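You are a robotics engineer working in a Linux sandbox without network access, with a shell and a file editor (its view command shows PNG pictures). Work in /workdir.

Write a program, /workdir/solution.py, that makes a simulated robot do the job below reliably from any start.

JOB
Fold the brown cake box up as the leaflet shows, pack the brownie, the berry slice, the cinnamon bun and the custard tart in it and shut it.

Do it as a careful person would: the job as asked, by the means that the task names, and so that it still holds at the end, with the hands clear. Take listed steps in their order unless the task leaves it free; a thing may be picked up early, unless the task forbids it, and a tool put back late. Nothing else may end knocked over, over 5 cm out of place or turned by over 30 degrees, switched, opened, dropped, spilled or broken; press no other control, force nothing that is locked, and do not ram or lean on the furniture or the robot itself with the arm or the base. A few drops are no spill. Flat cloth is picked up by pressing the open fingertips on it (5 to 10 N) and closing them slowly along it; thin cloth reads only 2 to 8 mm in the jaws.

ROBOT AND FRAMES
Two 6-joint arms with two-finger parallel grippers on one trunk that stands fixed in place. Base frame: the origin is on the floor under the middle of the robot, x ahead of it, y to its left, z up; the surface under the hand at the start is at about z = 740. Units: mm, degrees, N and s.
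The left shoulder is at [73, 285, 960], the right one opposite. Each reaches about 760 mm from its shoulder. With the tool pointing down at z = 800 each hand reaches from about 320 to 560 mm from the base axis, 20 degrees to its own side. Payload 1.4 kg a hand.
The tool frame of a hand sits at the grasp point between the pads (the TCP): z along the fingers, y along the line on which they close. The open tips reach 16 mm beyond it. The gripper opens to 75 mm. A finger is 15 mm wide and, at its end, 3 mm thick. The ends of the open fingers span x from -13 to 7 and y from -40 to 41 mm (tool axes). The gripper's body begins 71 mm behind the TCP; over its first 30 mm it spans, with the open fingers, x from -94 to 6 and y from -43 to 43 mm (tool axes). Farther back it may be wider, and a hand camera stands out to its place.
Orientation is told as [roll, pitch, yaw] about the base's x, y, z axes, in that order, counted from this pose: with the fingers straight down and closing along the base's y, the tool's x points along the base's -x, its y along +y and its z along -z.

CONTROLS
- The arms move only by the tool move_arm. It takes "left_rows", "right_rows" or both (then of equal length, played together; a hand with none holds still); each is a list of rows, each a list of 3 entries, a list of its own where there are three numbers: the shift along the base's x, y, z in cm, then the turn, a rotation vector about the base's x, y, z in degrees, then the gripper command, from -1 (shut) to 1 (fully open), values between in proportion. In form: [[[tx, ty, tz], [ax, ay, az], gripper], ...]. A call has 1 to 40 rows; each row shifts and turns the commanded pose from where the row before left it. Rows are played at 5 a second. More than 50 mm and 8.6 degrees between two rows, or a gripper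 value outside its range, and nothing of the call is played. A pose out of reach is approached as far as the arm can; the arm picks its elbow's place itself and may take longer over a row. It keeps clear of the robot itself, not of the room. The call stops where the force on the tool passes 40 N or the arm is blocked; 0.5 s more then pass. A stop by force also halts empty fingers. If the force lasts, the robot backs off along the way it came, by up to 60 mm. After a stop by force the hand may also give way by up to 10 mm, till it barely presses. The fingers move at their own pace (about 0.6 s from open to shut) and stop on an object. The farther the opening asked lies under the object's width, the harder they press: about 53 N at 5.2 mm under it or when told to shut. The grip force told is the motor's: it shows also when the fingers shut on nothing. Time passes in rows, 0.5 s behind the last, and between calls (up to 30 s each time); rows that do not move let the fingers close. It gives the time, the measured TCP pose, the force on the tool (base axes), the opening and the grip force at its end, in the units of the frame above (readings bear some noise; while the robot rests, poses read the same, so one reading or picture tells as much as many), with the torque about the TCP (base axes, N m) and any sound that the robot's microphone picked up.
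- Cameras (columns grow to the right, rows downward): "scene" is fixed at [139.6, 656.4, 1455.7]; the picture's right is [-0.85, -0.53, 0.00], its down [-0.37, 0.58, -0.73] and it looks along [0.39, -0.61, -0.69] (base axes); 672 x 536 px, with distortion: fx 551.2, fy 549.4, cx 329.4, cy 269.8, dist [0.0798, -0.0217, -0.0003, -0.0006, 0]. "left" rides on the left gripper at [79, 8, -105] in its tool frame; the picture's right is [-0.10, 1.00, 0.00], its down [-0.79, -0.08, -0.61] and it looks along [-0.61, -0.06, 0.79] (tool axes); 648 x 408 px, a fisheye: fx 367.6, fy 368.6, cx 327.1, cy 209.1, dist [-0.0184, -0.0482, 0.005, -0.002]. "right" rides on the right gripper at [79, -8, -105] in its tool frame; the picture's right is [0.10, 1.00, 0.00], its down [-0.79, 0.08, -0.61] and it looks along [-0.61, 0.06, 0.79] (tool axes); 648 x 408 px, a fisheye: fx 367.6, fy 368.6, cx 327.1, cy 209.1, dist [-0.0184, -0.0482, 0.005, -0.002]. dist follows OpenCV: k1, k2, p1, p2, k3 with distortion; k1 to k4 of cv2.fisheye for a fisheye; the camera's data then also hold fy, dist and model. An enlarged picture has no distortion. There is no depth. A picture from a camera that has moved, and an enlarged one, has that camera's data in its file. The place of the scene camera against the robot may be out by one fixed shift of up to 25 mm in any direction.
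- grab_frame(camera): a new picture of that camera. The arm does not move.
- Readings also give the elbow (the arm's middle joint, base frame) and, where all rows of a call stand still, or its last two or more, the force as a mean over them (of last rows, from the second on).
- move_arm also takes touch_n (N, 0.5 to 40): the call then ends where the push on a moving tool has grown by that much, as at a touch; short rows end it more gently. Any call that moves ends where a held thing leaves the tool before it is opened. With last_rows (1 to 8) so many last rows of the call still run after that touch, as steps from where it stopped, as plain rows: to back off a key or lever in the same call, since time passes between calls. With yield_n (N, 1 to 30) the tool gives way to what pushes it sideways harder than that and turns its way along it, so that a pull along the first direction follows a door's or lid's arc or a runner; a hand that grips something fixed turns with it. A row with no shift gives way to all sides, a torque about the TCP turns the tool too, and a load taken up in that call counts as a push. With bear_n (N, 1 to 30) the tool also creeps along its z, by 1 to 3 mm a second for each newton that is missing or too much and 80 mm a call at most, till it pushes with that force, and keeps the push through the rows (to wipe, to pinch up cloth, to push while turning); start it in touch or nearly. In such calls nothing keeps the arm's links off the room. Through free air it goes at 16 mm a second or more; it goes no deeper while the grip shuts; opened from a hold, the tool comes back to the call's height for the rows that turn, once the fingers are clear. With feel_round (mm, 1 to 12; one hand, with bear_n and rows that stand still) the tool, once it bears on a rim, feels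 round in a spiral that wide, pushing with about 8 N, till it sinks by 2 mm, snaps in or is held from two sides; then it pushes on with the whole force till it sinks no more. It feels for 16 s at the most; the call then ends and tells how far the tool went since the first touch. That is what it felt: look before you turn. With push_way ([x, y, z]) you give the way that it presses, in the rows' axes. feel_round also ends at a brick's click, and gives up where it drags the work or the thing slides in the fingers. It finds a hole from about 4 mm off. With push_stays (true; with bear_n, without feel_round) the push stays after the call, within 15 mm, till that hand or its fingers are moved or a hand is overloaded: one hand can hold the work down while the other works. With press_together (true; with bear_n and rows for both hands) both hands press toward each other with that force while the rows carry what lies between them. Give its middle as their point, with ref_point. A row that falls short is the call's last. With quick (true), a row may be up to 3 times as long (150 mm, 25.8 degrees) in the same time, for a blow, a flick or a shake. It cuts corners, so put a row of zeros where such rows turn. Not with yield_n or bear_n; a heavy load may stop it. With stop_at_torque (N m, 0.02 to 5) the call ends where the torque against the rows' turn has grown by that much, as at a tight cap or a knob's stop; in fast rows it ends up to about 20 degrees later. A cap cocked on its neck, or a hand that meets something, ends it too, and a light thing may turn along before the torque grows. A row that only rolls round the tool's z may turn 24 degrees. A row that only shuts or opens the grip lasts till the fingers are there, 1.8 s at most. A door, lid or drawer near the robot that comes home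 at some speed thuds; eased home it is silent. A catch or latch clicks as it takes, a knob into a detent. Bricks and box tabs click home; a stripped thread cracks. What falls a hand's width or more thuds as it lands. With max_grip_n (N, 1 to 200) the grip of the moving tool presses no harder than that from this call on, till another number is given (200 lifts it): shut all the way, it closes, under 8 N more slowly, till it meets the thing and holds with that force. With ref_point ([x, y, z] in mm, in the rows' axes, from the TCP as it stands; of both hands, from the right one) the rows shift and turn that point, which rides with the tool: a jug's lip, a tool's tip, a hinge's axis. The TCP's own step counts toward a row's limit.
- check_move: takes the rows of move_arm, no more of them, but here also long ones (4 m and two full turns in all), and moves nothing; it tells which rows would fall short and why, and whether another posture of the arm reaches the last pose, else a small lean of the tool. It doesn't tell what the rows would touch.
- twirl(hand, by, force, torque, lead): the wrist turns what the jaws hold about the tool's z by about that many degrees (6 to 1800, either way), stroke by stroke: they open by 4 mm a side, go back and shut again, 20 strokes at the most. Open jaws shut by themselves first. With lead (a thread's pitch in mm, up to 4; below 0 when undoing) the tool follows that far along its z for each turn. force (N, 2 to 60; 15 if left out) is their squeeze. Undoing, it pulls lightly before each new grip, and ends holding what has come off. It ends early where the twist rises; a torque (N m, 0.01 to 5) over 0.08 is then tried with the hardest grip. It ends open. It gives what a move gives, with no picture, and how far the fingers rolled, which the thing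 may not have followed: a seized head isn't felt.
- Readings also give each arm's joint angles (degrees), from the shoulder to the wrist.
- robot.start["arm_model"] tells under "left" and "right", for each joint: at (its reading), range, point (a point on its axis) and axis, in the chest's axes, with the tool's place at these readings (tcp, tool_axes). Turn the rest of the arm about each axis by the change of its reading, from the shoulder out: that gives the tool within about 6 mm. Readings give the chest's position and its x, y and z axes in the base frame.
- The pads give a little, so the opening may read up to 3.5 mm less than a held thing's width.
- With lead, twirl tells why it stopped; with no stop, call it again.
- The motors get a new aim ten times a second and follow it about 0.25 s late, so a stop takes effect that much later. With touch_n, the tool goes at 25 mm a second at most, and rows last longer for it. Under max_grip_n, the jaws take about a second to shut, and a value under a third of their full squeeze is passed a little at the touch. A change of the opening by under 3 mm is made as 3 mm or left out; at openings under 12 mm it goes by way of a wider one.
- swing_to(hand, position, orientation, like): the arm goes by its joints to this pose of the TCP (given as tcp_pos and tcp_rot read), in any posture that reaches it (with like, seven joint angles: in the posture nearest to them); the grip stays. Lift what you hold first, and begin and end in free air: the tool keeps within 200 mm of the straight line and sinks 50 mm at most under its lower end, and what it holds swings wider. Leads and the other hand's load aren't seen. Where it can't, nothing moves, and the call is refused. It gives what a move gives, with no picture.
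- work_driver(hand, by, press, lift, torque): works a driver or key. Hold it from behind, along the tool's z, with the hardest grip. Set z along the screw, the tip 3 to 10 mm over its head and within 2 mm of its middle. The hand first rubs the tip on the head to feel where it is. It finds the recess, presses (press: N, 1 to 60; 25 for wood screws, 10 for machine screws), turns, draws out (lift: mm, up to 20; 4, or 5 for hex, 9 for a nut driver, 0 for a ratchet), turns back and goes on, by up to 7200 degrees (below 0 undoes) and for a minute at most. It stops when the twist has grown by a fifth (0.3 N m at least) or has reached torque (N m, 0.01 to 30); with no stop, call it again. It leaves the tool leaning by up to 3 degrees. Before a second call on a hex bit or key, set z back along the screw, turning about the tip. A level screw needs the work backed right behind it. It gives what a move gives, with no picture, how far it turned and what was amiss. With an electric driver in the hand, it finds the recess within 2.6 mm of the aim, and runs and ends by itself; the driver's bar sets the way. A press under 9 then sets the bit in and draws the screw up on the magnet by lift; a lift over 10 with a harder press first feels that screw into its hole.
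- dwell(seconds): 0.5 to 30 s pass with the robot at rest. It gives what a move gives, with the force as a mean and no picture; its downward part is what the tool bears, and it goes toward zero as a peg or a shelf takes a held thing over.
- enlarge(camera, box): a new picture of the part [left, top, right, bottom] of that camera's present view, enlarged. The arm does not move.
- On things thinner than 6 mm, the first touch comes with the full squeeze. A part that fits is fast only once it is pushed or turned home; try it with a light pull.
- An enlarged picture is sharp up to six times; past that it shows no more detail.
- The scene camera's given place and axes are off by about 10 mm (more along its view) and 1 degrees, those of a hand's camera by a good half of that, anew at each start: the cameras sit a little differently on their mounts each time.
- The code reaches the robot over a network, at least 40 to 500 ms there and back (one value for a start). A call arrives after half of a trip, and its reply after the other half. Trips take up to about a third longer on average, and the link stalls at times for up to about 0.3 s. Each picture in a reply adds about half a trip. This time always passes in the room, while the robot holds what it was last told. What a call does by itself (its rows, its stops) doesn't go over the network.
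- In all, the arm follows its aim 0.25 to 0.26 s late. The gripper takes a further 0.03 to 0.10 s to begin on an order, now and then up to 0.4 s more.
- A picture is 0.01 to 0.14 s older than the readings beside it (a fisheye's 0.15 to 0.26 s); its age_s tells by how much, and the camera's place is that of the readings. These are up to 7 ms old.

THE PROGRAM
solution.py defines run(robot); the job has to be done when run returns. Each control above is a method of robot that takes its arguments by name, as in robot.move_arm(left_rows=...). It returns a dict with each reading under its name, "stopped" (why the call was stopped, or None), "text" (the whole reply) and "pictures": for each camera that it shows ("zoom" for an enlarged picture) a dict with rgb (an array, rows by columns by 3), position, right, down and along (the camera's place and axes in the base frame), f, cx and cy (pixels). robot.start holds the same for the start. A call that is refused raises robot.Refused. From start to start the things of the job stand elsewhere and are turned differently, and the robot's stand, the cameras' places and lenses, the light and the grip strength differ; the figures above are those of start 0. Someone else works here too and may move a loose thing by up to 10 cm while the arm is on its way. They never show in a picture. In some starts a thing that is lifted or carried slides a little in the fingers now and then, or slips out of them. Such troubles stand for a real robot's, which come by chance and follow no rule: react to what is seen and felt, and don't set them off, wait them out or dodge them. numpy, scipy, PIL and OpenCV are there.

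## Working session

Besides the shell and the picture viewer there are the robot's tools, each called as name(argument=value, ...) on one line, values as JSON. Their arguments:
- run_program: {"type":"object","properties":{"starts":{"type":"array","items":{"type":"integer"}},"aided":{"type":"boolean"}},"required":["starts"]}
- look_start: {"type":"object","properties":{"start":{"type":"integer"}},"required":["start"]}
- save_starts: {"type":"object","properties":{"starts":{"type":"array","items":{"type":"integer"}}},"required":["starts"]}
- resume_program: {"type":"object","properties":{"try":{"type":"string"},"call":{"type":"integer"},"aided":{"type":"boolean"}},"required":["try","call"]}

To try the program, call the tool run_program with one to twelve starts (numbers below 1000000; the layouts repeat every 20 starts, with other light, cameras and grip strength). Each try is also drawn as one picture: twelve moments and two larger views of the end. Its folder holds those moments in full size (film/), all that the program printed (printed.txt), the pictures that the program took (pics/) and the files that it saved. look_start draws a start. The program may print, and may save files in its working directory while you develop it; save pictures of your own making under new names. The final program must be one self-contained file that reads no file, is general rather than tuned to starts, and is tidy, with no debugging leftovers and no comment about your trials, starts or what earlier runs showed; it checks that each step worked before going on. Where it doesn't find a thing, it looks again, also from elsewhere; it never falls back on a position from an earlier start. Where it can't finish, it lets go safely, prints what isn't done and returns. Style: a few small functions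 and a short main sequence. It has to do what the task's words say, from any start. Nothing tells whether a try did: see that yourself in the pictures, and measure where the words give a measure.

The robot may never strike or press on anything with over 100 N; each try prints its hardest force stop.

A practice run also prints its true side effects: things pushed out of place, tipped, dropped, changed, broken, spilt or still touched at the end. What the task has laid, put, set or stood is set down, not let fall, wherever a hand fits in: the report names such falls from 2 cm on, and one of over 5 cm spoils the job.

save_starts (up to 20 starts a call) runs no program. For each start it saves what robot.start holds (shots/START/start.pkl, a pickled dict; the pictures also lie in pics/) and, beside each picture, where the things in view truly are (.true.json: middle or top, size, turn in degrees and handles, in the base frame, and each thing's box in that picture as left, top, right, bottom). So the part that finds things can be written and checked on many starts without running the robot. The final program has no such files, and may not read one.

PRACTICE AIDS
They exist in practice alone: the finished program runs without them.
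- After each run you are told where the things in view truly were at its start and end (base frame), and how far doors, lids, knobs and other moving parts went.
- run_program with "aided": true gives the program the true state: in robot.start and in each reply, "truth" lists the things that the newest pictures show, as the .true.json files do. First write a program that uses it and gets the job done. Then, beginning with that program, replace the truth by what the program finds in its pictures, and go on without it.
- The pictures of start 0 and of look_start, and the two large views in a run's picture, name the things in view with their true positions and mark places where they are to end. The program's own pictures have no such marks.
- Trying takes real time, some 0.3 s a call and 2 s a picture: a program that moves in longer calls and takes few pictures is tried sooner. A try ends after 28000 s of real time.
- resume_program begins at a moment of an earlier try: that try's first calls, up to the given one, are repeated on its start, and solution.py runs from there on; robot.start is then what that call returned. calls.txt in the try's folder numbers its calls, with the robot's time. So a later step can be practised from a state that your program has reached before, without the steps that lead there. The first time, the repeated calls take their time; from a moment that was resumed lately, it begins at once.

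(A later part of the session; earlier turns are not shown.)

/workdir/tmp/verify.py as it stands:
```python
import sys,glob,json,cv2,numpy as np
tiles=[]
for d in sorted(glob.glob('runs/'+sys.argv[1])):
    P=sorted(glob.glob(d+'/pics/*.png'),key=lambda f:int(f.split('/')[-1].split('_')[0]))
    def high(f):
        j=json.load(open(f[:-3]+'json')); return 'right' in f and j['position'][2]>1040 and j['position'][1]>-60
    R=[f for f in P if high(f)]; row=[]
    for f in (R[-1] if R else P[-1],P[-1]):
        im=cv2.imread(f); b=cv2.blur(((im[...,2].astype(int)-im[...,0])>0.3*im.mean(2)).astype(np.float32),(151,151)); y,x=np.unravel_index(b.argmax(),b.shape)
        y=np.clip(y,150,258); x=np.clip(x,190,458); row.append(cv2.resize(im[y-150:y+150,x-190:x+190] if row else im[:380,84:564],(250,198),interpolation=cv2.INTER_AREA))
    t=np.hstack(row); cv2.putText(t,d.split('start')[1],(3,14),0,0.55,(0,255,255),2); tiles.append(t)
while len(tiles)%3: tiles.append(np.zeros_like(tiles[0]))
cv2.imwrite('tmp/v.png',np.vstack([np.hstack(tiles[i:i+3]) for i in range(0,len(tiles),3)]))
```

run_program(starts=[410,411,412,413,414,415,416,417,418,419])

```text
start 410: the program ran to its end; ended at 1376 s after 631 calls; force stops 0; side effects: none; picture: runs/142_start410/film.png
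truly, at the start (base frame, mm): brown cake box middle [368.0, 164.0, 741.0], turned 2.0 degrees; brownie middle [612.0, -214.0, 759.0], turned -116.0 degrees; brown cake box inside top [368.0, 166.0, 743.0], turned 2.0 degrees; berry slice middle [570.0, -293.0, 759.0], turned -122.0 degrees; cinnamon bun middle [529.0, -170.0, 761.0], turned -99.0 degrees; custard tart middle [488.0, -248.0, 759.0], turned -119.0 degrees; brown cake box left front ear middle [260.0, 43.0, 741.0], turned to -0.0 degrees (shut 90.0, open 0.0); brown cake box front wall middle [372.0, 47.0, 741.0], turned to -0.0 degrees (shut 90.0, open 0.0); brown cake box wall top middle [373.0, 18.0, 741.0], turned to -0.0 degrees (shut 90.0, open 0.0); brown cake box inner wall middle [374.0, -10.0, 741.0], turned to -0.0 degrees (shut 90.0, open 0.0); brown cake box left side middle [256.0, 160.0, 741.0], turned to 0.0 degrees (shut 90.0, open 0.0); brown cake box right front ear middle [484.0, 51.0, 741.0], turned to -0.0 degrees (shut 90.0, open 0.0); brown cake box left back ear middle [252.0, 277.0, 741.0], turned to 0.0 degrees (shut 90.0, open 0.0); brown cake box right side middle [480.0, 168.0, 741.0], turned to 0.0 degrees (shut 90.0, open 0.0); brown cake box back wall middle [364.0, 282.0, 741.0], turned to -0.0 degrees (shut 90.0, open 0.0); brown cake box right back ear middle [476.0, 285.0, 741.0], turned to 0.0 degrees (shut 90.0, open 0.0)
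truly, at the end (base frame, mm): brown cake box left back ear middle [373.0, 204.0, 767.0], turned to 89.5 degrees (shut 90.0, open 0.0)
truly, parts that move: brown cake box left front ear turns from 90 (shut) to 0 (open) degrees: -0 at the start, -0 to 164.5 on the way, 89.6 at the end; brown cake box front wall turns from 90 (shut) to 0 (open) degrees: -0 at the start, -0 to 90.6 on the way, 89.5 at the end; brown cake box wall top turns from 90 (shut) to 0 (open) degrees: -0 at the start, -0 to 98.2 on the way, 84.7 at the end; brown cake box inner wall turns from 90 (shut) to 0 (open) degrees: -0 at the start, -0 to 108.8 on the way, 94.5 at the end; brown cake box left side turns from 90 (shut) to 0 (open) degrees: 0 at the start, 0 to 132.7 on the way, 89.6 at the end; brown cake box right front ear turns from 90 (shut) to 0 (open) degrees: -0 at the start, -25.4 to 162.2 on the way, 89.6 at the end; brown cake box left back ear turns from 90 (shut) to 0 (open) degrees: 0 at the start, 0 to 166.2 on the way, 89.5 at the end; brown cake box right side turns from 90 (shut) to 0 (open) degrees: 0 at the start, 0 to 149.4 on the way, 89.6 at the end
The box is folded, packed and shut.

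start 411: the program ran to its end; ended at 1336 s after 644 calls; force stops 0; side effects: none; picture: runs/142_start411/film.png
truly, at the start (base frame, mm): brown cake box middle [282.0, 141.0, 741.0], turned -10.0 degrees; brownie middle [297.0, -278.0, 759.0], turned 138.0 degrees; brown cake box inside top [282.0, 143.0, 743.0], turned -10.0 degrees; berry slice middle [234.0, -215.0, 759.0], turned 132.0 degrees; cinnamon bun middle [363.0, -211.0, 761.0], turned 155.0 degrees; custard tart middle [300.0, -150.0, 759.0], turned 135.0 degrees; brown cake box front wall middle [261.0, 25.0, 741.0], turned to -0.0 degrees (shut 90.0, open 0.0); brown cake box wall top middle [256.0, -3.0, 741.0], turned to -0.0 degrees (shut 90.0, open 0.0); serving slate middle [298.0, -213.0, 744.0], turned 135.0 degrees; brown cake box inner wall middle [251.0, -31.0, 741.0], turned to 0.0 degrees (shut 90.0, open 0.0); brown cake box right front ear middle [372.0, 6.0, 741.0], turned to -0.0 degrees (shut 90.0, open 0.0); brown cake box left front ear middle [151.0, 45.0, 741.0], turned to -0.0 degrees (shut 90.0, open 0.0); brown cake box right side middle [392.0, 121.0, 741.0], turned to 0.0 degrees (shut 90.0, open 0.0); brown cake box left side middle [171.0, 161.0, 741.0], turned to 0.0 degrees (shut 90.0, open 0.0); brown cake box back wall middle [302.0, 256.0, 741.0], turned to -0.0 degrees (shut 90.0, open 0.0); brown cake box right back ear middle [413.0, 236.0, 741.0], turned to 0.0 degrees (shut 90.0, open 0.0)
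truly, at the end (base frame, mm): brown cake box middle [377.0, 119.0, 741.0], turned -24.0 degrees; brown cake box inside top [378.0, 120.0, 743.0], turned -24.0 degrees; brown cake box left back ear middle [360.0, 223.0, 767.0], turned to 89.5 degrees (shut 90.0, open 0.0); serving slate middle [298.0, -213.0, 744.0], turned 135.0 degrees; brown cake box back wall middle [415.0, 203.0, 767.0], turned to 87.7 degrees (shut 90.0, open 0.0)
truly, parts that move: brown cake box front wall turns from 90 (shut) to 0 (open) degrees: -0 at the start, -0 to 90.6 on the way, 89.5 at the end; brown cake box wall top turns from 90 (shut) to 0 (open) degrees: -0 at the start, -0 to 97.7 on the way, 85 at the end; brown cake box inner wall turns from 90 (shut) to 0 (open) degrees: 0 at the start, 0 to 108.8 on the way, 94.2 at the end; brown cake box right front ear turns from 90 (shut) to 0 (open) degrees: -0 at the start, -23.6 to 164.2 on the way, 89.6 at the end; brown cake box left front ear turns from 90 (shut) to 0 (open) degrees: -0 at the start, -0.4 to 162.5 on the way, 89.6 at the end; brown cake box right side turns from 90 (shut) to 0 (open) degrees: 0 at the start, 0 to 148.7 on the way, 89.6 at the end; brown cake box left side turns from 90 (shut) to 0 (open) degrees: 0 at the start, 0 to 134.3 on the way, 89.6 at the end; brown cake box back wall turns from 90 (shut) to 0 (open) degrees: -0 at the start, -1.3 to 90.5 on the way, 87.7 at the end
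The box is folded, packed and shut.

start 412: the program ran to its end; ended at 1240 s after 579 calls; force stops 0; side effects: none; picture: runs/142_start412/film.png
truly, at the start (base frame, mm): brown cake box middle [398.0, 190.0, 741.0], turned -8.0 degrees; brownie middle [411.0, -222.0, 759.0], turned 86.0 degrees; brown cake box inside top [398.0, 192.0, 743.0], turned -8.0 degrees; berry slice middle [421.0, -134.0, 759.0], turned 80.0 degrees; cinnamon bun middle [505.0, -232.0, 761.0], turned 103.0 degrees; custard tart middle [513.0, -145.0, 759.0], turned 83.0 degrees; brown cake box left front ear middle [270.0, 90.0, 741.0], turned to -0.0 degrees (shut 90.0, open 0.0); brown cake box front wall middle [381.0, 74.0, 741.0], turned to -0.0 degrees (shut 90.0, open 0.0); brown cake box left side middle [287.0, 206.0, 741.0], turned to 0.0 degrees (shut 90.0, open 0.0); brown cake box wall top middle [377.0, 45.0, 741.0], turned to -0.0 degrees (shut 90.0, open 0.0); brown cake box inner wall middle [373.0, 17.0, 741.0], turned to 0.0 degrees (shut 90.0, open 0.0); brown cake box right front ear middle [492.0, 57.0, 741.0], turned to -0.0 degrees (shut 90.0, open 0.0); brown cake box left back ear middle [305.0, 322.0, 741.0], turned to 0.0 degrees (shut 90.0, open 0.0); brown cake box right side middle [509.0, 174.0, 741.0], turned to 0.0 degrees (shut 90.0, open 0.0); brown cake box back wall middle [415.0, 306.0, 741.0], turned to -0.0 degrees (shut 90.0, open 0.0); serving slate middle [462.0, -183.0, 744.0], turned 83.0 degrees
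truly, at the end (base frame, mm): 
truly, parts that move: brown cake box left front ear turns from 90 (shut) to 0 (open) degrees: -0 at the start, -0.7 to 163.8 on the way, 89.6 at the end; brown cake box front wall turns from 90 (shut) to 0 (open) degrees: -0 at the start, -0 to 90.7 on the way, 89.5 at the end; brown cake box left side turns from 90 (shut) to 0 (open) degrees: 0 at the start, 0 to 132.3 on the way, 89.6 at the end; brown cake box wall top turns from 90 (shut) to 0 (open) degrees: -0 at the start, -0 to 97.7 on the way, 83.7 at the end; brown cake box inner wall turns from 90 (shut) to 0 (open) degrees: 0 at the start, 0 to 109.5 on the way, 95.5 at the end; brown cake box right front ear turns from 90 (shut) to 0 (open) degrees: -0 at the start, -23.5 to 162 on the way, 89.6 at the end; brown cake box left back ear turns from 90 (shut) to 0 (open) degrees: 0 at the start, -0.7 to 166.4 on the way, 89.5 at the end; brown cake box right side turns from 90 (shut) to 0 (open) degrees: 0 at the start, 0 to 148.7 on the way, 89.6 at the end
The box is folded, packed and shut.

start 413: the program ran to its end; ended at 1343 s after 616 calls; force stops 0; side effects: none; picture: runs/142_start413/film.png
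truly, at the start (base frame, mm): brown cake box middle [431.0, 239.0, 741.0], turned 26.0 degrees; brownie middle [615.0, -184.0, 759.0], turned 179.0 degrees; brown cake box inside top [430.0, 240.0, 743.0], turned 26.0 degrees; berry slice middle [526.0, -178.0, 759.0], turned 173.0 degrees; cinnamon bun middle [621.0, -90.0, 761.0], turned -164.0 degrees; custard tart middle [533.0, -86.0, 759.0], turned 176.0 degrees; brown cake box left front ear middle [382.0, 84.0, 741.0], turned to -0.0 degrees (shut 90.0, open 0.0); brown cake box left side middle [330.0, 189.0, 741.0], turned to 0.0 degrees (shut 90.0, open 0.0); brown cake box left back ear middle [279.0, 294.0, 741.0], turned to 0.0 degrees (shut 90.0, open 0.0); brown cake box front wall middle [482.0, 133.0, 741.0], turned to -0.0 degrees (shut 90.0, open 0.0); brown cake box wall top middle [495.0, 107.0, 741.0], turned to -0.0 degrees (shut 90.0, open 0.0); brown cake box inner wall middle [508.0, 82.0, 741.0], turned to -0.0 degrees (shut 90.0, open 0.0); brown cake box back wall middle [379.0, 344.0, 741.0], turned to -0.0 degrees (shut 90.0, open 0.0); brown cake box left lid wing middle [237.0, 403.0, 741.0], turned to 0.0 degrees (shut 90.0, open 0.0); brown cake box right front ear middle [583.0, 182.0, 741.0], turned to -0.0 degrees (shut 90.0, open 0.0); brown cake box right side middle [532.0, 288.0, 741.0], turned to 0.0 degrees (shut 90.0, open 0.0)
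truly, at the end (base frame, mm): brown cake box left back ear middle [365.0, 201.0, 767.0], turned to 89.5 degrees (shut 90.0, open 0.0)
truly, parts that move: brown cake box left front ear turns from 90 (shut) to 0 (open) degrees: -0 at the start, -0 to 165.6 on the way, 89.6 at the end; brown cake box left side turns from 90 (shut) to 0 (open) degrees: 0 at the start, 0 to 131.6 on the way, 89.6 at the end; brown cake box left back ear turns from 90 (shut) to 0 (open) degrees: 0 at the start, 0 to 162.5 on the way, 89.5 at the end; brown cake box front wall turns from 90 (shut) to 0 (open) degrees: -0 at the start, -0 to 90.6 on the way, 89.5 at the end; brown cake box wall top turns from 90 (shut) to 0 (open) degrees: -0 at the start, -0 to 98.2 on the way, 82.7 at the end; brown cake box inner wall turns from 90 (shut) to 0 (open) degrees: -0 at the start, -0 to 108.7 on the way, 96.5 at the end; brown cake box back wall turns from 90 (shut) to 0 (open) degrees: -0 at the start, -1.5 to 90.5 on the way, 87.7 at the end; brown cake box left lid wing turns from 90 (shut) to 0 (open) degrees: 0 at the start, 0 to 172 on the way, 97.1 at the end
The box is folded, packed and shut.

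start 414: the program ran to its end; ended at 1350 s after 643 calls; force stops 0; side effects: none; picture: runs/142_start414/film.png
truly, at the start (base frame, mm): brown cake box middle [407.0, 114.0, 741.0], turned 32.0 degrees; brownie middle [585.0, -319.0, 759.0], turned 25.0 degrees; brown cake box inside top [406.0, 115.0, 743.0], turned 32.0 degrees; berry slice middle [667.0, -284.0, 759.0], turned 19.0 degrees; cinnamon bun middle [622.0, -405.0, 761.0], turned 42.0 degrees; custard tart middle [703.0, -370.0, 759.0], turned 22.0 degrees; brown cake box left side middle [312.0, 55.0, 741.0], turned to 0.0 degrees (shut 90.0, open 0.0); brown cake box left front ear middle [374.0, -45.0, 741.0], turned to -0.0 degrees (shut 90.0, open 0.0); brown cake box left back ear middle [250.0, 154.0, 741.0], turned to 0.0 degrees (shut 90.0, open 0.0); brown cake box front wall middle [469.0, 14.0, 741.0], turned to -0.0 degrees (shut 90.0, open 0.0); brown cake box back wall middle [345.0, 213.0, 741.0], turned to -0.0 degrees (shut 90.0, open 0.0); brown cake box wall top middle [484.0, -11.0, 741.0], turned to -0.0 degrees (shut 90.0, open 0.0); brown cake box inner wall middle [499.0, -35.0, 741.0], turned to -0.0 degrees (shut 90.0, open 0.0); brown cake box left lid wing middle [198.0, 258.0, 741.0], turned to 0.0 degrees (shut 90.0, open 0.0); brown cake box right side middle [502.0, 173.0, 741.0], turned to -0.0 degrees (shut 90.0, open 0.0); brown cake box lid middle [286.0, 309.0, 741.0], turned to -0.0 degrees (shut 90.0, open 0.0)
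truly, at the end (base frame, mm): brown cake box left back ear middle [351.0, 201.0, 767.0], turned to 89.5 degrees (shut 90.0, open 0.0)
truly, parts that move: brown cake box left side turns from 90 (shut) to 0 (open) degrees: 0 at the start, 0 to 132.3 on the way, 90 at the end; brown cake box left front ear turns from 90 (shut) to 0 (open) degrees: -0 at the start, -0 to 166.2 on the way, 89.6 at the end; brown cake box left back ear turns from 90 (shut) to 0 (open) degrees: 0 at the start, 0 to 165.9 on the way, 89.5 at the end; brown cake box front wall turns from 90 (shut) to 0 (open) degrees: -0 at the start, -0 to 90.8 on the way, 89.5 at the end; brown cake box back wall turns from 90 (shut) to 0 (open) degrees: -0 at the start, -1.8 to 90.5 on the way, 87.7 at the end; brown cake box wall top turns from 90 (shut) to 0 (open) degrees: -0 at the start, -0 to 98.1 on the way, 85 at the end; brown cake box inner wall turns from 90 (shut) to 0 (open) degrees: -0 at the start, -0 to 109.1 on the way, 94.2 at the end; brown cake box left lid wing turns from 90 (shut) to 0 (open) degrees: 0 at the start, 0 to 172 on the way, 96.9 at the end
The box is folded, packed and shut.

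start 415: the program ran to its end; ended at 1604 s after 759 calls; force stops 1, the hardest at 44 N; side effects: none; picture: runs/142_start415/film.png
truly, at the start (base frame, mm): brown cake box middle [407.0, 178.0, 741.0], turned 9.0 degrees; brownie middle [573.0, -217.0, 759.0], turned 178.0 degrees; brown cake box inside top [407.0, 180.0, 743.0], turned 9.0 degrees; berry slice middle [484.0, -211.0, 759.0], turned 172.0 degrees; cinnamon bun middle [579.0, -124.0, 761.0], turned -165.0 degrees; custard tart middle [491.0, -119.0, 759.0], turned 175.0 degrees; brown cake box left side middle [297.0, 161.0, 741.0], turned to 0.0 degrees (shut 90.0, open 0.0); brown cake box left front ear middle [315.0, 45.0, 741.0], turned to -0.0 degrees (shut 90.0, open 0.0); brown cake box front wall middle [425.0, 62.0, 741.0], turned to -0.0 degrees (shut 90.0, open 0.0); brown cake box wall top middle [430.0, 34.0, 741.0], turned to -0.0 degrees (shut 90.0, open 0.0); brown cake box left back ear middle [279.0, 276.0, 741.0], turned to 0.0 degrees (shut 90.0, open 0.0); brown cake box inner wall middle [434.0, 6.0, 741.0], turned to 0.0 degrees (shut 90.0, open 0.0); serving slate middle [532.0, -168.0, 744.0], turned 175.0 degrees; brown cake box back wall middle [389.0, 294.0, 741.0], turned to -0.0 degrees (shut 90.0, open 0.0); brown cake box right side middle [518.0, 196.0, 741.0], turned to 0.0 degrees (shut 90.0, open 0.0); brown cake box right front ear middle [536.0, 80.0, 741.0], turned to -0.0 degrees (shut 90.0, open 0.0)
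truly, at the end (base frame, mm): 
truly, parts that move: brown cake box left side turns from 90 (shut) to 0 (open) degrees: 0 at the start, 0 to 129.9 on the way, 89.9 at the end; brown cake box left front ear turns from 90 (shut) to 0 (open) degrees: -0 at the start, -0 to 163.3 on the way, 89.6 at the end; brown cake box front wall turns from 90 (shut) to 0 (open) degrees: -0 at the start, -0 to 90.7 on the way, 89.5 at the end; brown cake box wall top turns from 90 (shut) to 0 (open) degrees: -0 at the start, -0 to 98.1 on the way, 83.1 at the end; brown cake box left back ear turns from 90 (shut) to 0 (open) degrees: 0 at the start, 0 to 165.5 on the way, 89.5 at the end; brown cake box inner wall turns from 90 (shut) to 0 (open) degrees: 0 at the start, 0 to 109.7 on the way, 96.1 at the end; brown cake box back wall turns from 90 (shut) to 0 (open) degrees: -0 at the start, -1.9 to 90.5 on the way, 87.7 at the end; brown cake box right side turns from 90 (shut) to 0 (open) degrees: 0 at the start, 0 to 149.4 on the way, 89.6 at the end
Another try to raise the left side wall: the left hand ran into something.
Another try to fold a wing in: the left hand does not see the box.
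Another try to pack a cake: the brownie is not where it was.
The box is folded, packed and shut.

start 416: the program ran to its end; ended at 1380 s after 621 calls; force stops 1, the hardest at 40 N; side effects: none; picture: runs/142_start416/film.png
truly, at the start (base frame, mm): brown cake box middle [338.0, 130.0, 741.0], turned -20.0 degrees; brownie middle [301.0, -254.0, 759.0], turned 14.0 degrees; brown cake box inside top [339.0, 132.0, 743.0], turned -20.0 degrees; berry slice middle [388.0, -236.0, 759.0], turned 8.0 degrees; cinnamon bun middle [321.0, -346.0, 761.0], turned 31.0 degrees; custard tart middle [407.0, -327.0, 759.0], turned 11.0 degrees; brown cake box inner wall middle [280.0, -35.0, 741.0], turned to 0.0 degrees (shut 90.0, open 0.0); brown cake box wall top middle [289.0, -8.0, 741.0], turned to -0.0 degrees (shut 90.0, open 0.0); brown cake box front wall middle [299.0, 19.0, 741.0], turned to -0.0 degrees (shut 90.0, open 0.0); brown cake box left front ear middle [193.0, 57.0, 741.0], turned to -0.0 degrees (shut 90.0, open 0.0); brown cake box right front ear middle [404.0, -18.0, 741.0], turned to -0.0 degrees (shut 90.0, open 0.0); serving slate middle [354.0, -290.0, 744.0], turned 11.0 degrees; brown cake box left side middle [233.0, 168.0, 741.0], turned to 0.0 degrees (shut 90.0, open 0.0); brown cake box right side middle [444.0, 92.0, 741.0], turned to 0.0 degrees (shut 90.0, open 0.0); brown cake box back wall middle [378.0, 240.0, 741.0], turned to -0.0 degrees (shut 90.0, open 0.0); brown cake box left back ear middle [272.0, 278.0, 741.0], turned to 0.0 degrees (shut 90.0, open 0.0)
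truly, at the end (base frame, mm): serving slate middle [354.0, -290.0, 744.0], turned 11.0 degrees; brown cake box left back ear middle [348.0, 189.0, 767.0], turned to 89.5 degrees (shut 90.0, open 0.0)
truly, parts that move: brown cake box inner wall turns from 90 (shut) to 0 (open) degrees: 0 at the start, 0 to 109 on the way, 95.8 at the end; brown cake box wall top turns from 90 (shut) to 0 (open) degrees: -0 at the start, -0 to 98.3 on the way, 83.4 at the end; brown cake box front wall turns from 90 (shut) to 0 (open) degrees: -0 at the start, -0 to 90.6 on the way, 89.5 at the end; brown cake box left front ear turns from 90 (shut) to 0 (open) degrees: -0 at the start, -0 to 163.8 on the way, 89.6 at the end; brown cake box right front ear turns from 90 (shut) to 0 (open) degrees: -0 at the start, -24.8 to 163.5 on the way, 89.6 at the end; brown cake box left side turns from 90 (shut) to 0 (open) degrees: 0 at the start, 0 to 131.1 on the way, 89.6 at the end; brown cake box right side turns from 90 (shut) to 0 (open) degrees: 0 at the start, 0 to 149 on the way, 89.6 at the end; brown cake box back wall turns from 90 (shut) to 0 (open) degrees: -0 at the start, -1.3 to 90.5 on the way, 87.7 at the end
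Another try to raise the right side wall: the left hand ran into something.
The box is folded, packed and shut.

start 417: the program ran to its end; ended at 1370 s after 663 calls; force stops 0; side effects: none; picture: runs/142_start417/film.png
truly, at the start (base frame, mm): brown cake box middle [431.0, 278.0, 741.0], turned -24.0 degrees; brownie middle [533.0, -55.0, 759.0], turned -95.0 degrees; brown cake box inside top [432.0, 279.0, 743.0], turned -24.0 degrees; berry slice middle [521.0, -143.0, 759.0], turned -101.0 degrees; cinnamon bun middle [440.0, -42.0, 761.0], turned -78.0 degrees; custard tart middle [429.0, -130.0, 759.0], turned -98.0 degrees; brown cake box left front ear middle [281.0, 217.0, 741.0], turned to -0.0 degrees (shut 90.0, open 0.0); brown cake box inner wall middle [359.0, 119.0, 741.0], turned to 0.0 degrees (shut 90.0, open 0.0); brown cake box wall top middle [371.0, 145.0, 741.0], turned to -0.0 degrees (shut 90.0, open 0.0); brown cake box front wall middle [383.0, 171.0, 741.0], turned to -0.0 degrees (shut 90.0, open 0.0); brown cake box left side middle [329.0, 324.0, 741.0], turned to 0.0 degrees (shut 90.0, open 0.0); brown cake box right front ear middle [484.0, 124.0, 741.0], turned to -0.0 degrees (shut 90.0, open 0.0); brown cake box right side middle [533.0, 231.0, 741.0], turned to 0.0 degrees (shut 90.0, open 0.0); brown cake box left back ear middle [378.0, 430.0, 741.0], turned to 0.0 degrees (shut 90.0, open 0.0); brown cake box back wall middle [480.0, 384.0, 741.0], turned to -0.0 degrees (shut 90.0, open 0.0); serving slate middle [481.0, -93.0, 744.0], turned -98.0 degrees
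truly, at the end (base frame, mm): brown cake box left back ear middle [381.0, 232.0, 767.0], turned to 89.5 degrees (shut 90.0, open 0.0); brown cake box back wall middle [435.0, 208.0, 767.0], turned to 87.7 degrees (shut 90.0, open 0.0); brown cake box left lid wing middle [323.0, 167.0, 769.0], turned to 97.0 degrees (shut 90.0, open 0.0); brown cake box left side middle [315.0, 167.0, 767.0], turned to 89.6 degrees (shut 90.0, open 0.0)
truly, parts that move: brown cake box left front ear turns from 90 (shut) to 0 (open) degrees: -0 at the start, -0 to 166.4 on the way, 89.6 at the end; brown cake box inner wall turns from 90 (shut) to 0 (open) degrees: 0 at the start, 0 to 109.2 on the way, 94.6 at the end; brown cake box wall top turns from 90 (shut) to 0 (open) degrees: -0 at the start, -0 to 96.6 on the way, 84.5 at the end; brown cake box front wall turns from 90 (shut) to 0 (open) degrees: -0 at the start, -0 to 90.6 on the way, 89.5 at the end; brown cake box left side turns from 90 (shut) to 0 (open) degrees: 0 at the start, 0 to 128.7 on the way, 89.6 at the end; brown cake box right front ear turns from 90 (shut) to 0 (open) degrees: -0 at the start, -25 to 163.5 on the way, 89.6 at the end; brown cake box right side turns from 90 (shut) to 0 (open) degrees: 0 at the start, 0 to 149.1 on the way, 89.6 at the end; brown cake box left back ear turns from 90 (shut) to 0 (open) degrees: 0 at the start, 0 to 164.4 on the way, 89.5 at the end
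The box is folded, packed and shut.

start 418: the program ran to its end; ended at 1671 s after 715 calls; force stops 1, the hardest at 40 N; side effects: none; picture: runs/142_start418/film.png
truly, at the start (base frame, mm): brown cake box middle [376.0, 256.0, 741.0], turned 8.0 degrees; brownie middle [597.0, -202.0, 759.0], turned -157.0 degrees; brown cake box inside top [376.0, 258.0, 743.0], turned 8.0 degrees; berry slice middle [513.0, -233.0, 759.0], turned -163.0 degrees; cinnamon bun middle [564.0, -114.0, 761.0], turned -140.0 degrees; custard tart middle [482.0, -145.0, 759.0], turned -160.0 degrees; brown cake box left front ear middle [281.0, 124.0, 741.0], turned to -0.0 degrees (shut 90.0, open 0.0); brown cake box front wall middle [392.0, 140.0, 741.0], turned to -0.0 degrees (shut 90.0, open 0.0); brown cake box wall top middle [396.0, 111.0, 741.0], turned to -0.0 degrees (shut 90.0, open 0.0); brown cake box inner wall middle [400.0, 83.0, 741.0], turned to 0.0 degrees (shut 90.0, open 0.0); brown cake box left side middle [265.0, 241.0, 741.0], turned to 0.0 degrees (shut 90.0, open 0.0); brown cake box right front ear middle [503.0, 155.0, 741.0], turned to -0.0 degrees (shut 90.0, open 0.0); brown cake box right side middle [487.0, 271.0, 741.0], turned to 0.0 degrees (shut 90.0, open 0.0); brown cake box left back ear middle [249.0, 356.0, 741.0], turned to 0.0 degrees (shut 90.0, open 0.0); brown cake box back wall middle [360.0, 372.0, 741.0], turned to -0.0 degrees (shut 90.0, open 0.0); brown cake box right back ear middle [471.0, 387.0, 741.0], turned to 0.0 degrees (shut 90.0, open 0.0)
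truly, at the end (base frame, mm): brown cake box left back ear middle [352.0, 195.0, 767.0], turned to 89.5 degrees (shut 90.0, open 0.0)
truly, parts that move: brown cake box left front ear turns from 90 (shut) to 0 (open) degrees: -0 at the start, -0 to 163.9 on the way, 89.6 at the end; brown cake box front wall turns from 90 (shut) to 0 (open) degrees: -0 at the start, -0 to 90.6 on the way, 89.5 at the end; brown cake box wall top turns from 90 (shut) to 0 (open) degrees: -0 at the start, -0 to 97.2 on the way, 82.3 at the end; brown cake box inner wall turns from 90 (shut) to 0 (open) degrees: 0 at the start, 0 to 108.9 on the way, 96.8 at the end; brown cake box left side turns from 90 (shut) to 0 (open) degrees: 0 at the start, 0 to 132.7 on the way, 89.6 at the end; brown cake box right front ear turns from 90 (shut) to 0 (open) degrees: -0 at the start, -24.9 to 163.3 on the way, 89.6 at the end; brown cake box right side turns from 90 (shut) to 0 (open) degrees: 0 at the start, 0 to 149.1 on the way, 89.6 at the end; brown cake box left back ear turns from 90 (shut) to 0 (open) degrees: 0 at the start, 0 to 165.7 on the way, 89.5 at the end
Another try to raise the right side wall: the left hand ran into something.
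Another try to pack a cake: the cinnamon bun is not where it was.
The box is folded, packed and shut.

start 419: the program ran to its end; ended at 1313 s after 660 calls; force stops 1, the hardest at 40 N; side effects: none; picture: runs/142_start419/film.png
truly, at the start (base frame, mm): brown cake box middle [423.0, 152.0, 741.0], turned 28.0 degrees; brownie middle [651.0, -125.0, 759.0], turned -81.0 degrees; brown cake box inside top [422.0, 153.0, 743.0], turned 28.0 degrees; berry slice middle [662.0, -213.0, 759.0], turned -87.0 degrees; cinnamon bun middle [558.0, -136.0, 761.0], turned -64.0 degrees; custard tart middle [570.0, -223.0, 759.0], turned -84.0 degrees; brown cake box left side middle [323.0, 99.0, 741.0], turned to 0.0 degrees (shut 90.0, open 0.0); brown cake box left back ear middle [269.0, 203.0, 741.0], turned to 0.0 degrees (shut 90.0, open 0.0); brown cake box back wall middle [368.0, 256.0, 741.0], turned to -0.0 degrees (shut 90.0, open 0.0); brown cake box left front ear middle [379.0, -4.0, 741.0], turned to -0.0 degrees (shut 90.0, open 0.0); brown cake box front wall middle [478.0, 48.0, 741.0], turned to -0.0 degrees (shut 90.0, open 0.0); brown cake box left lid wing middle [224.0, 310.0, 741.0], turned to 0.0 degrees (shut 90.0, open 0.0); brown cake box wall top middle [491.0, 23.0, 741.0], turned to -0.0 degrees (shut 90.0, open 0.0); brown cake box right side middle [522.0, 204.0, 741.0], turned to -0.0 degrees (shut 90.0, open 0.0); brown cake box lid middle [315.0, 354.0, 741.0], turned to 0.0 degrees (shut 90.0, open 0.0); brown cake box inner wall middle [504.0, -2.0, 741.0], turned to -0.0 degrees (shut 90.0, open 0.0)
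truly, at the end (base frame, mm): brown cake box left back ear middle [397.0, 191.0, 767.0], turned to 89.5 degrees (shut 90.0, open 0.0)
truly, parts that move: brown cake box left side turns from 90 (shut) to 0 (open) degrees: 0 at the start, 0 to 131.4 on the way, 90.1 at the end; brown cake box left back ear turns from 90 (shut) to 0 (open) degrees: 0 at the start, 0 to 168.3 on the way, 89.5 at the end; brown cake box back wall turns from 90 (shut) to 0 (open) degrees: -0 at the start, -2.1 to 90.5 on the way, 87.7 at the end; brown cake box left front ear turns from 90 (shut) to 0 (open) degrees: -0 at the start, -0 to 164.4 on the way, 89.6 at the end; brown cake box front wall turns from 90 (shut) to 0 (open) degrees: -0 at the start, -0.1 to 90.7 on the way, 89.5 at the end; brown cake box left lid wing turns from 90 (shut) to 0 (open) degrees: 0 at the start, 0 to 172 on the way, 95.4 at the end; brown cake box wall top turns from 90 (shut) to 0 (open) degrees: -0 at the start, -0 to 97.9 on the way, 82.7 at the end; brown cake box right side turns from 90 (shut) to 0 (open) degrees: -0 at the start, -0 to 149.7 on the way, 89.6 at the end
Another try to raise the right side wall: the left hand ran into something.
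The box is folded, packed and shut.
```

```bash
cd /workdir && python3 tmp/verify.py '142_*' && cmp solution.py tmp/final_v10.py && echo same; ls runs/142_start415/film | tail -4
```

```text
same
08_902s.png
09_1115s.png
10_1304s.png
11_1604s.png
```

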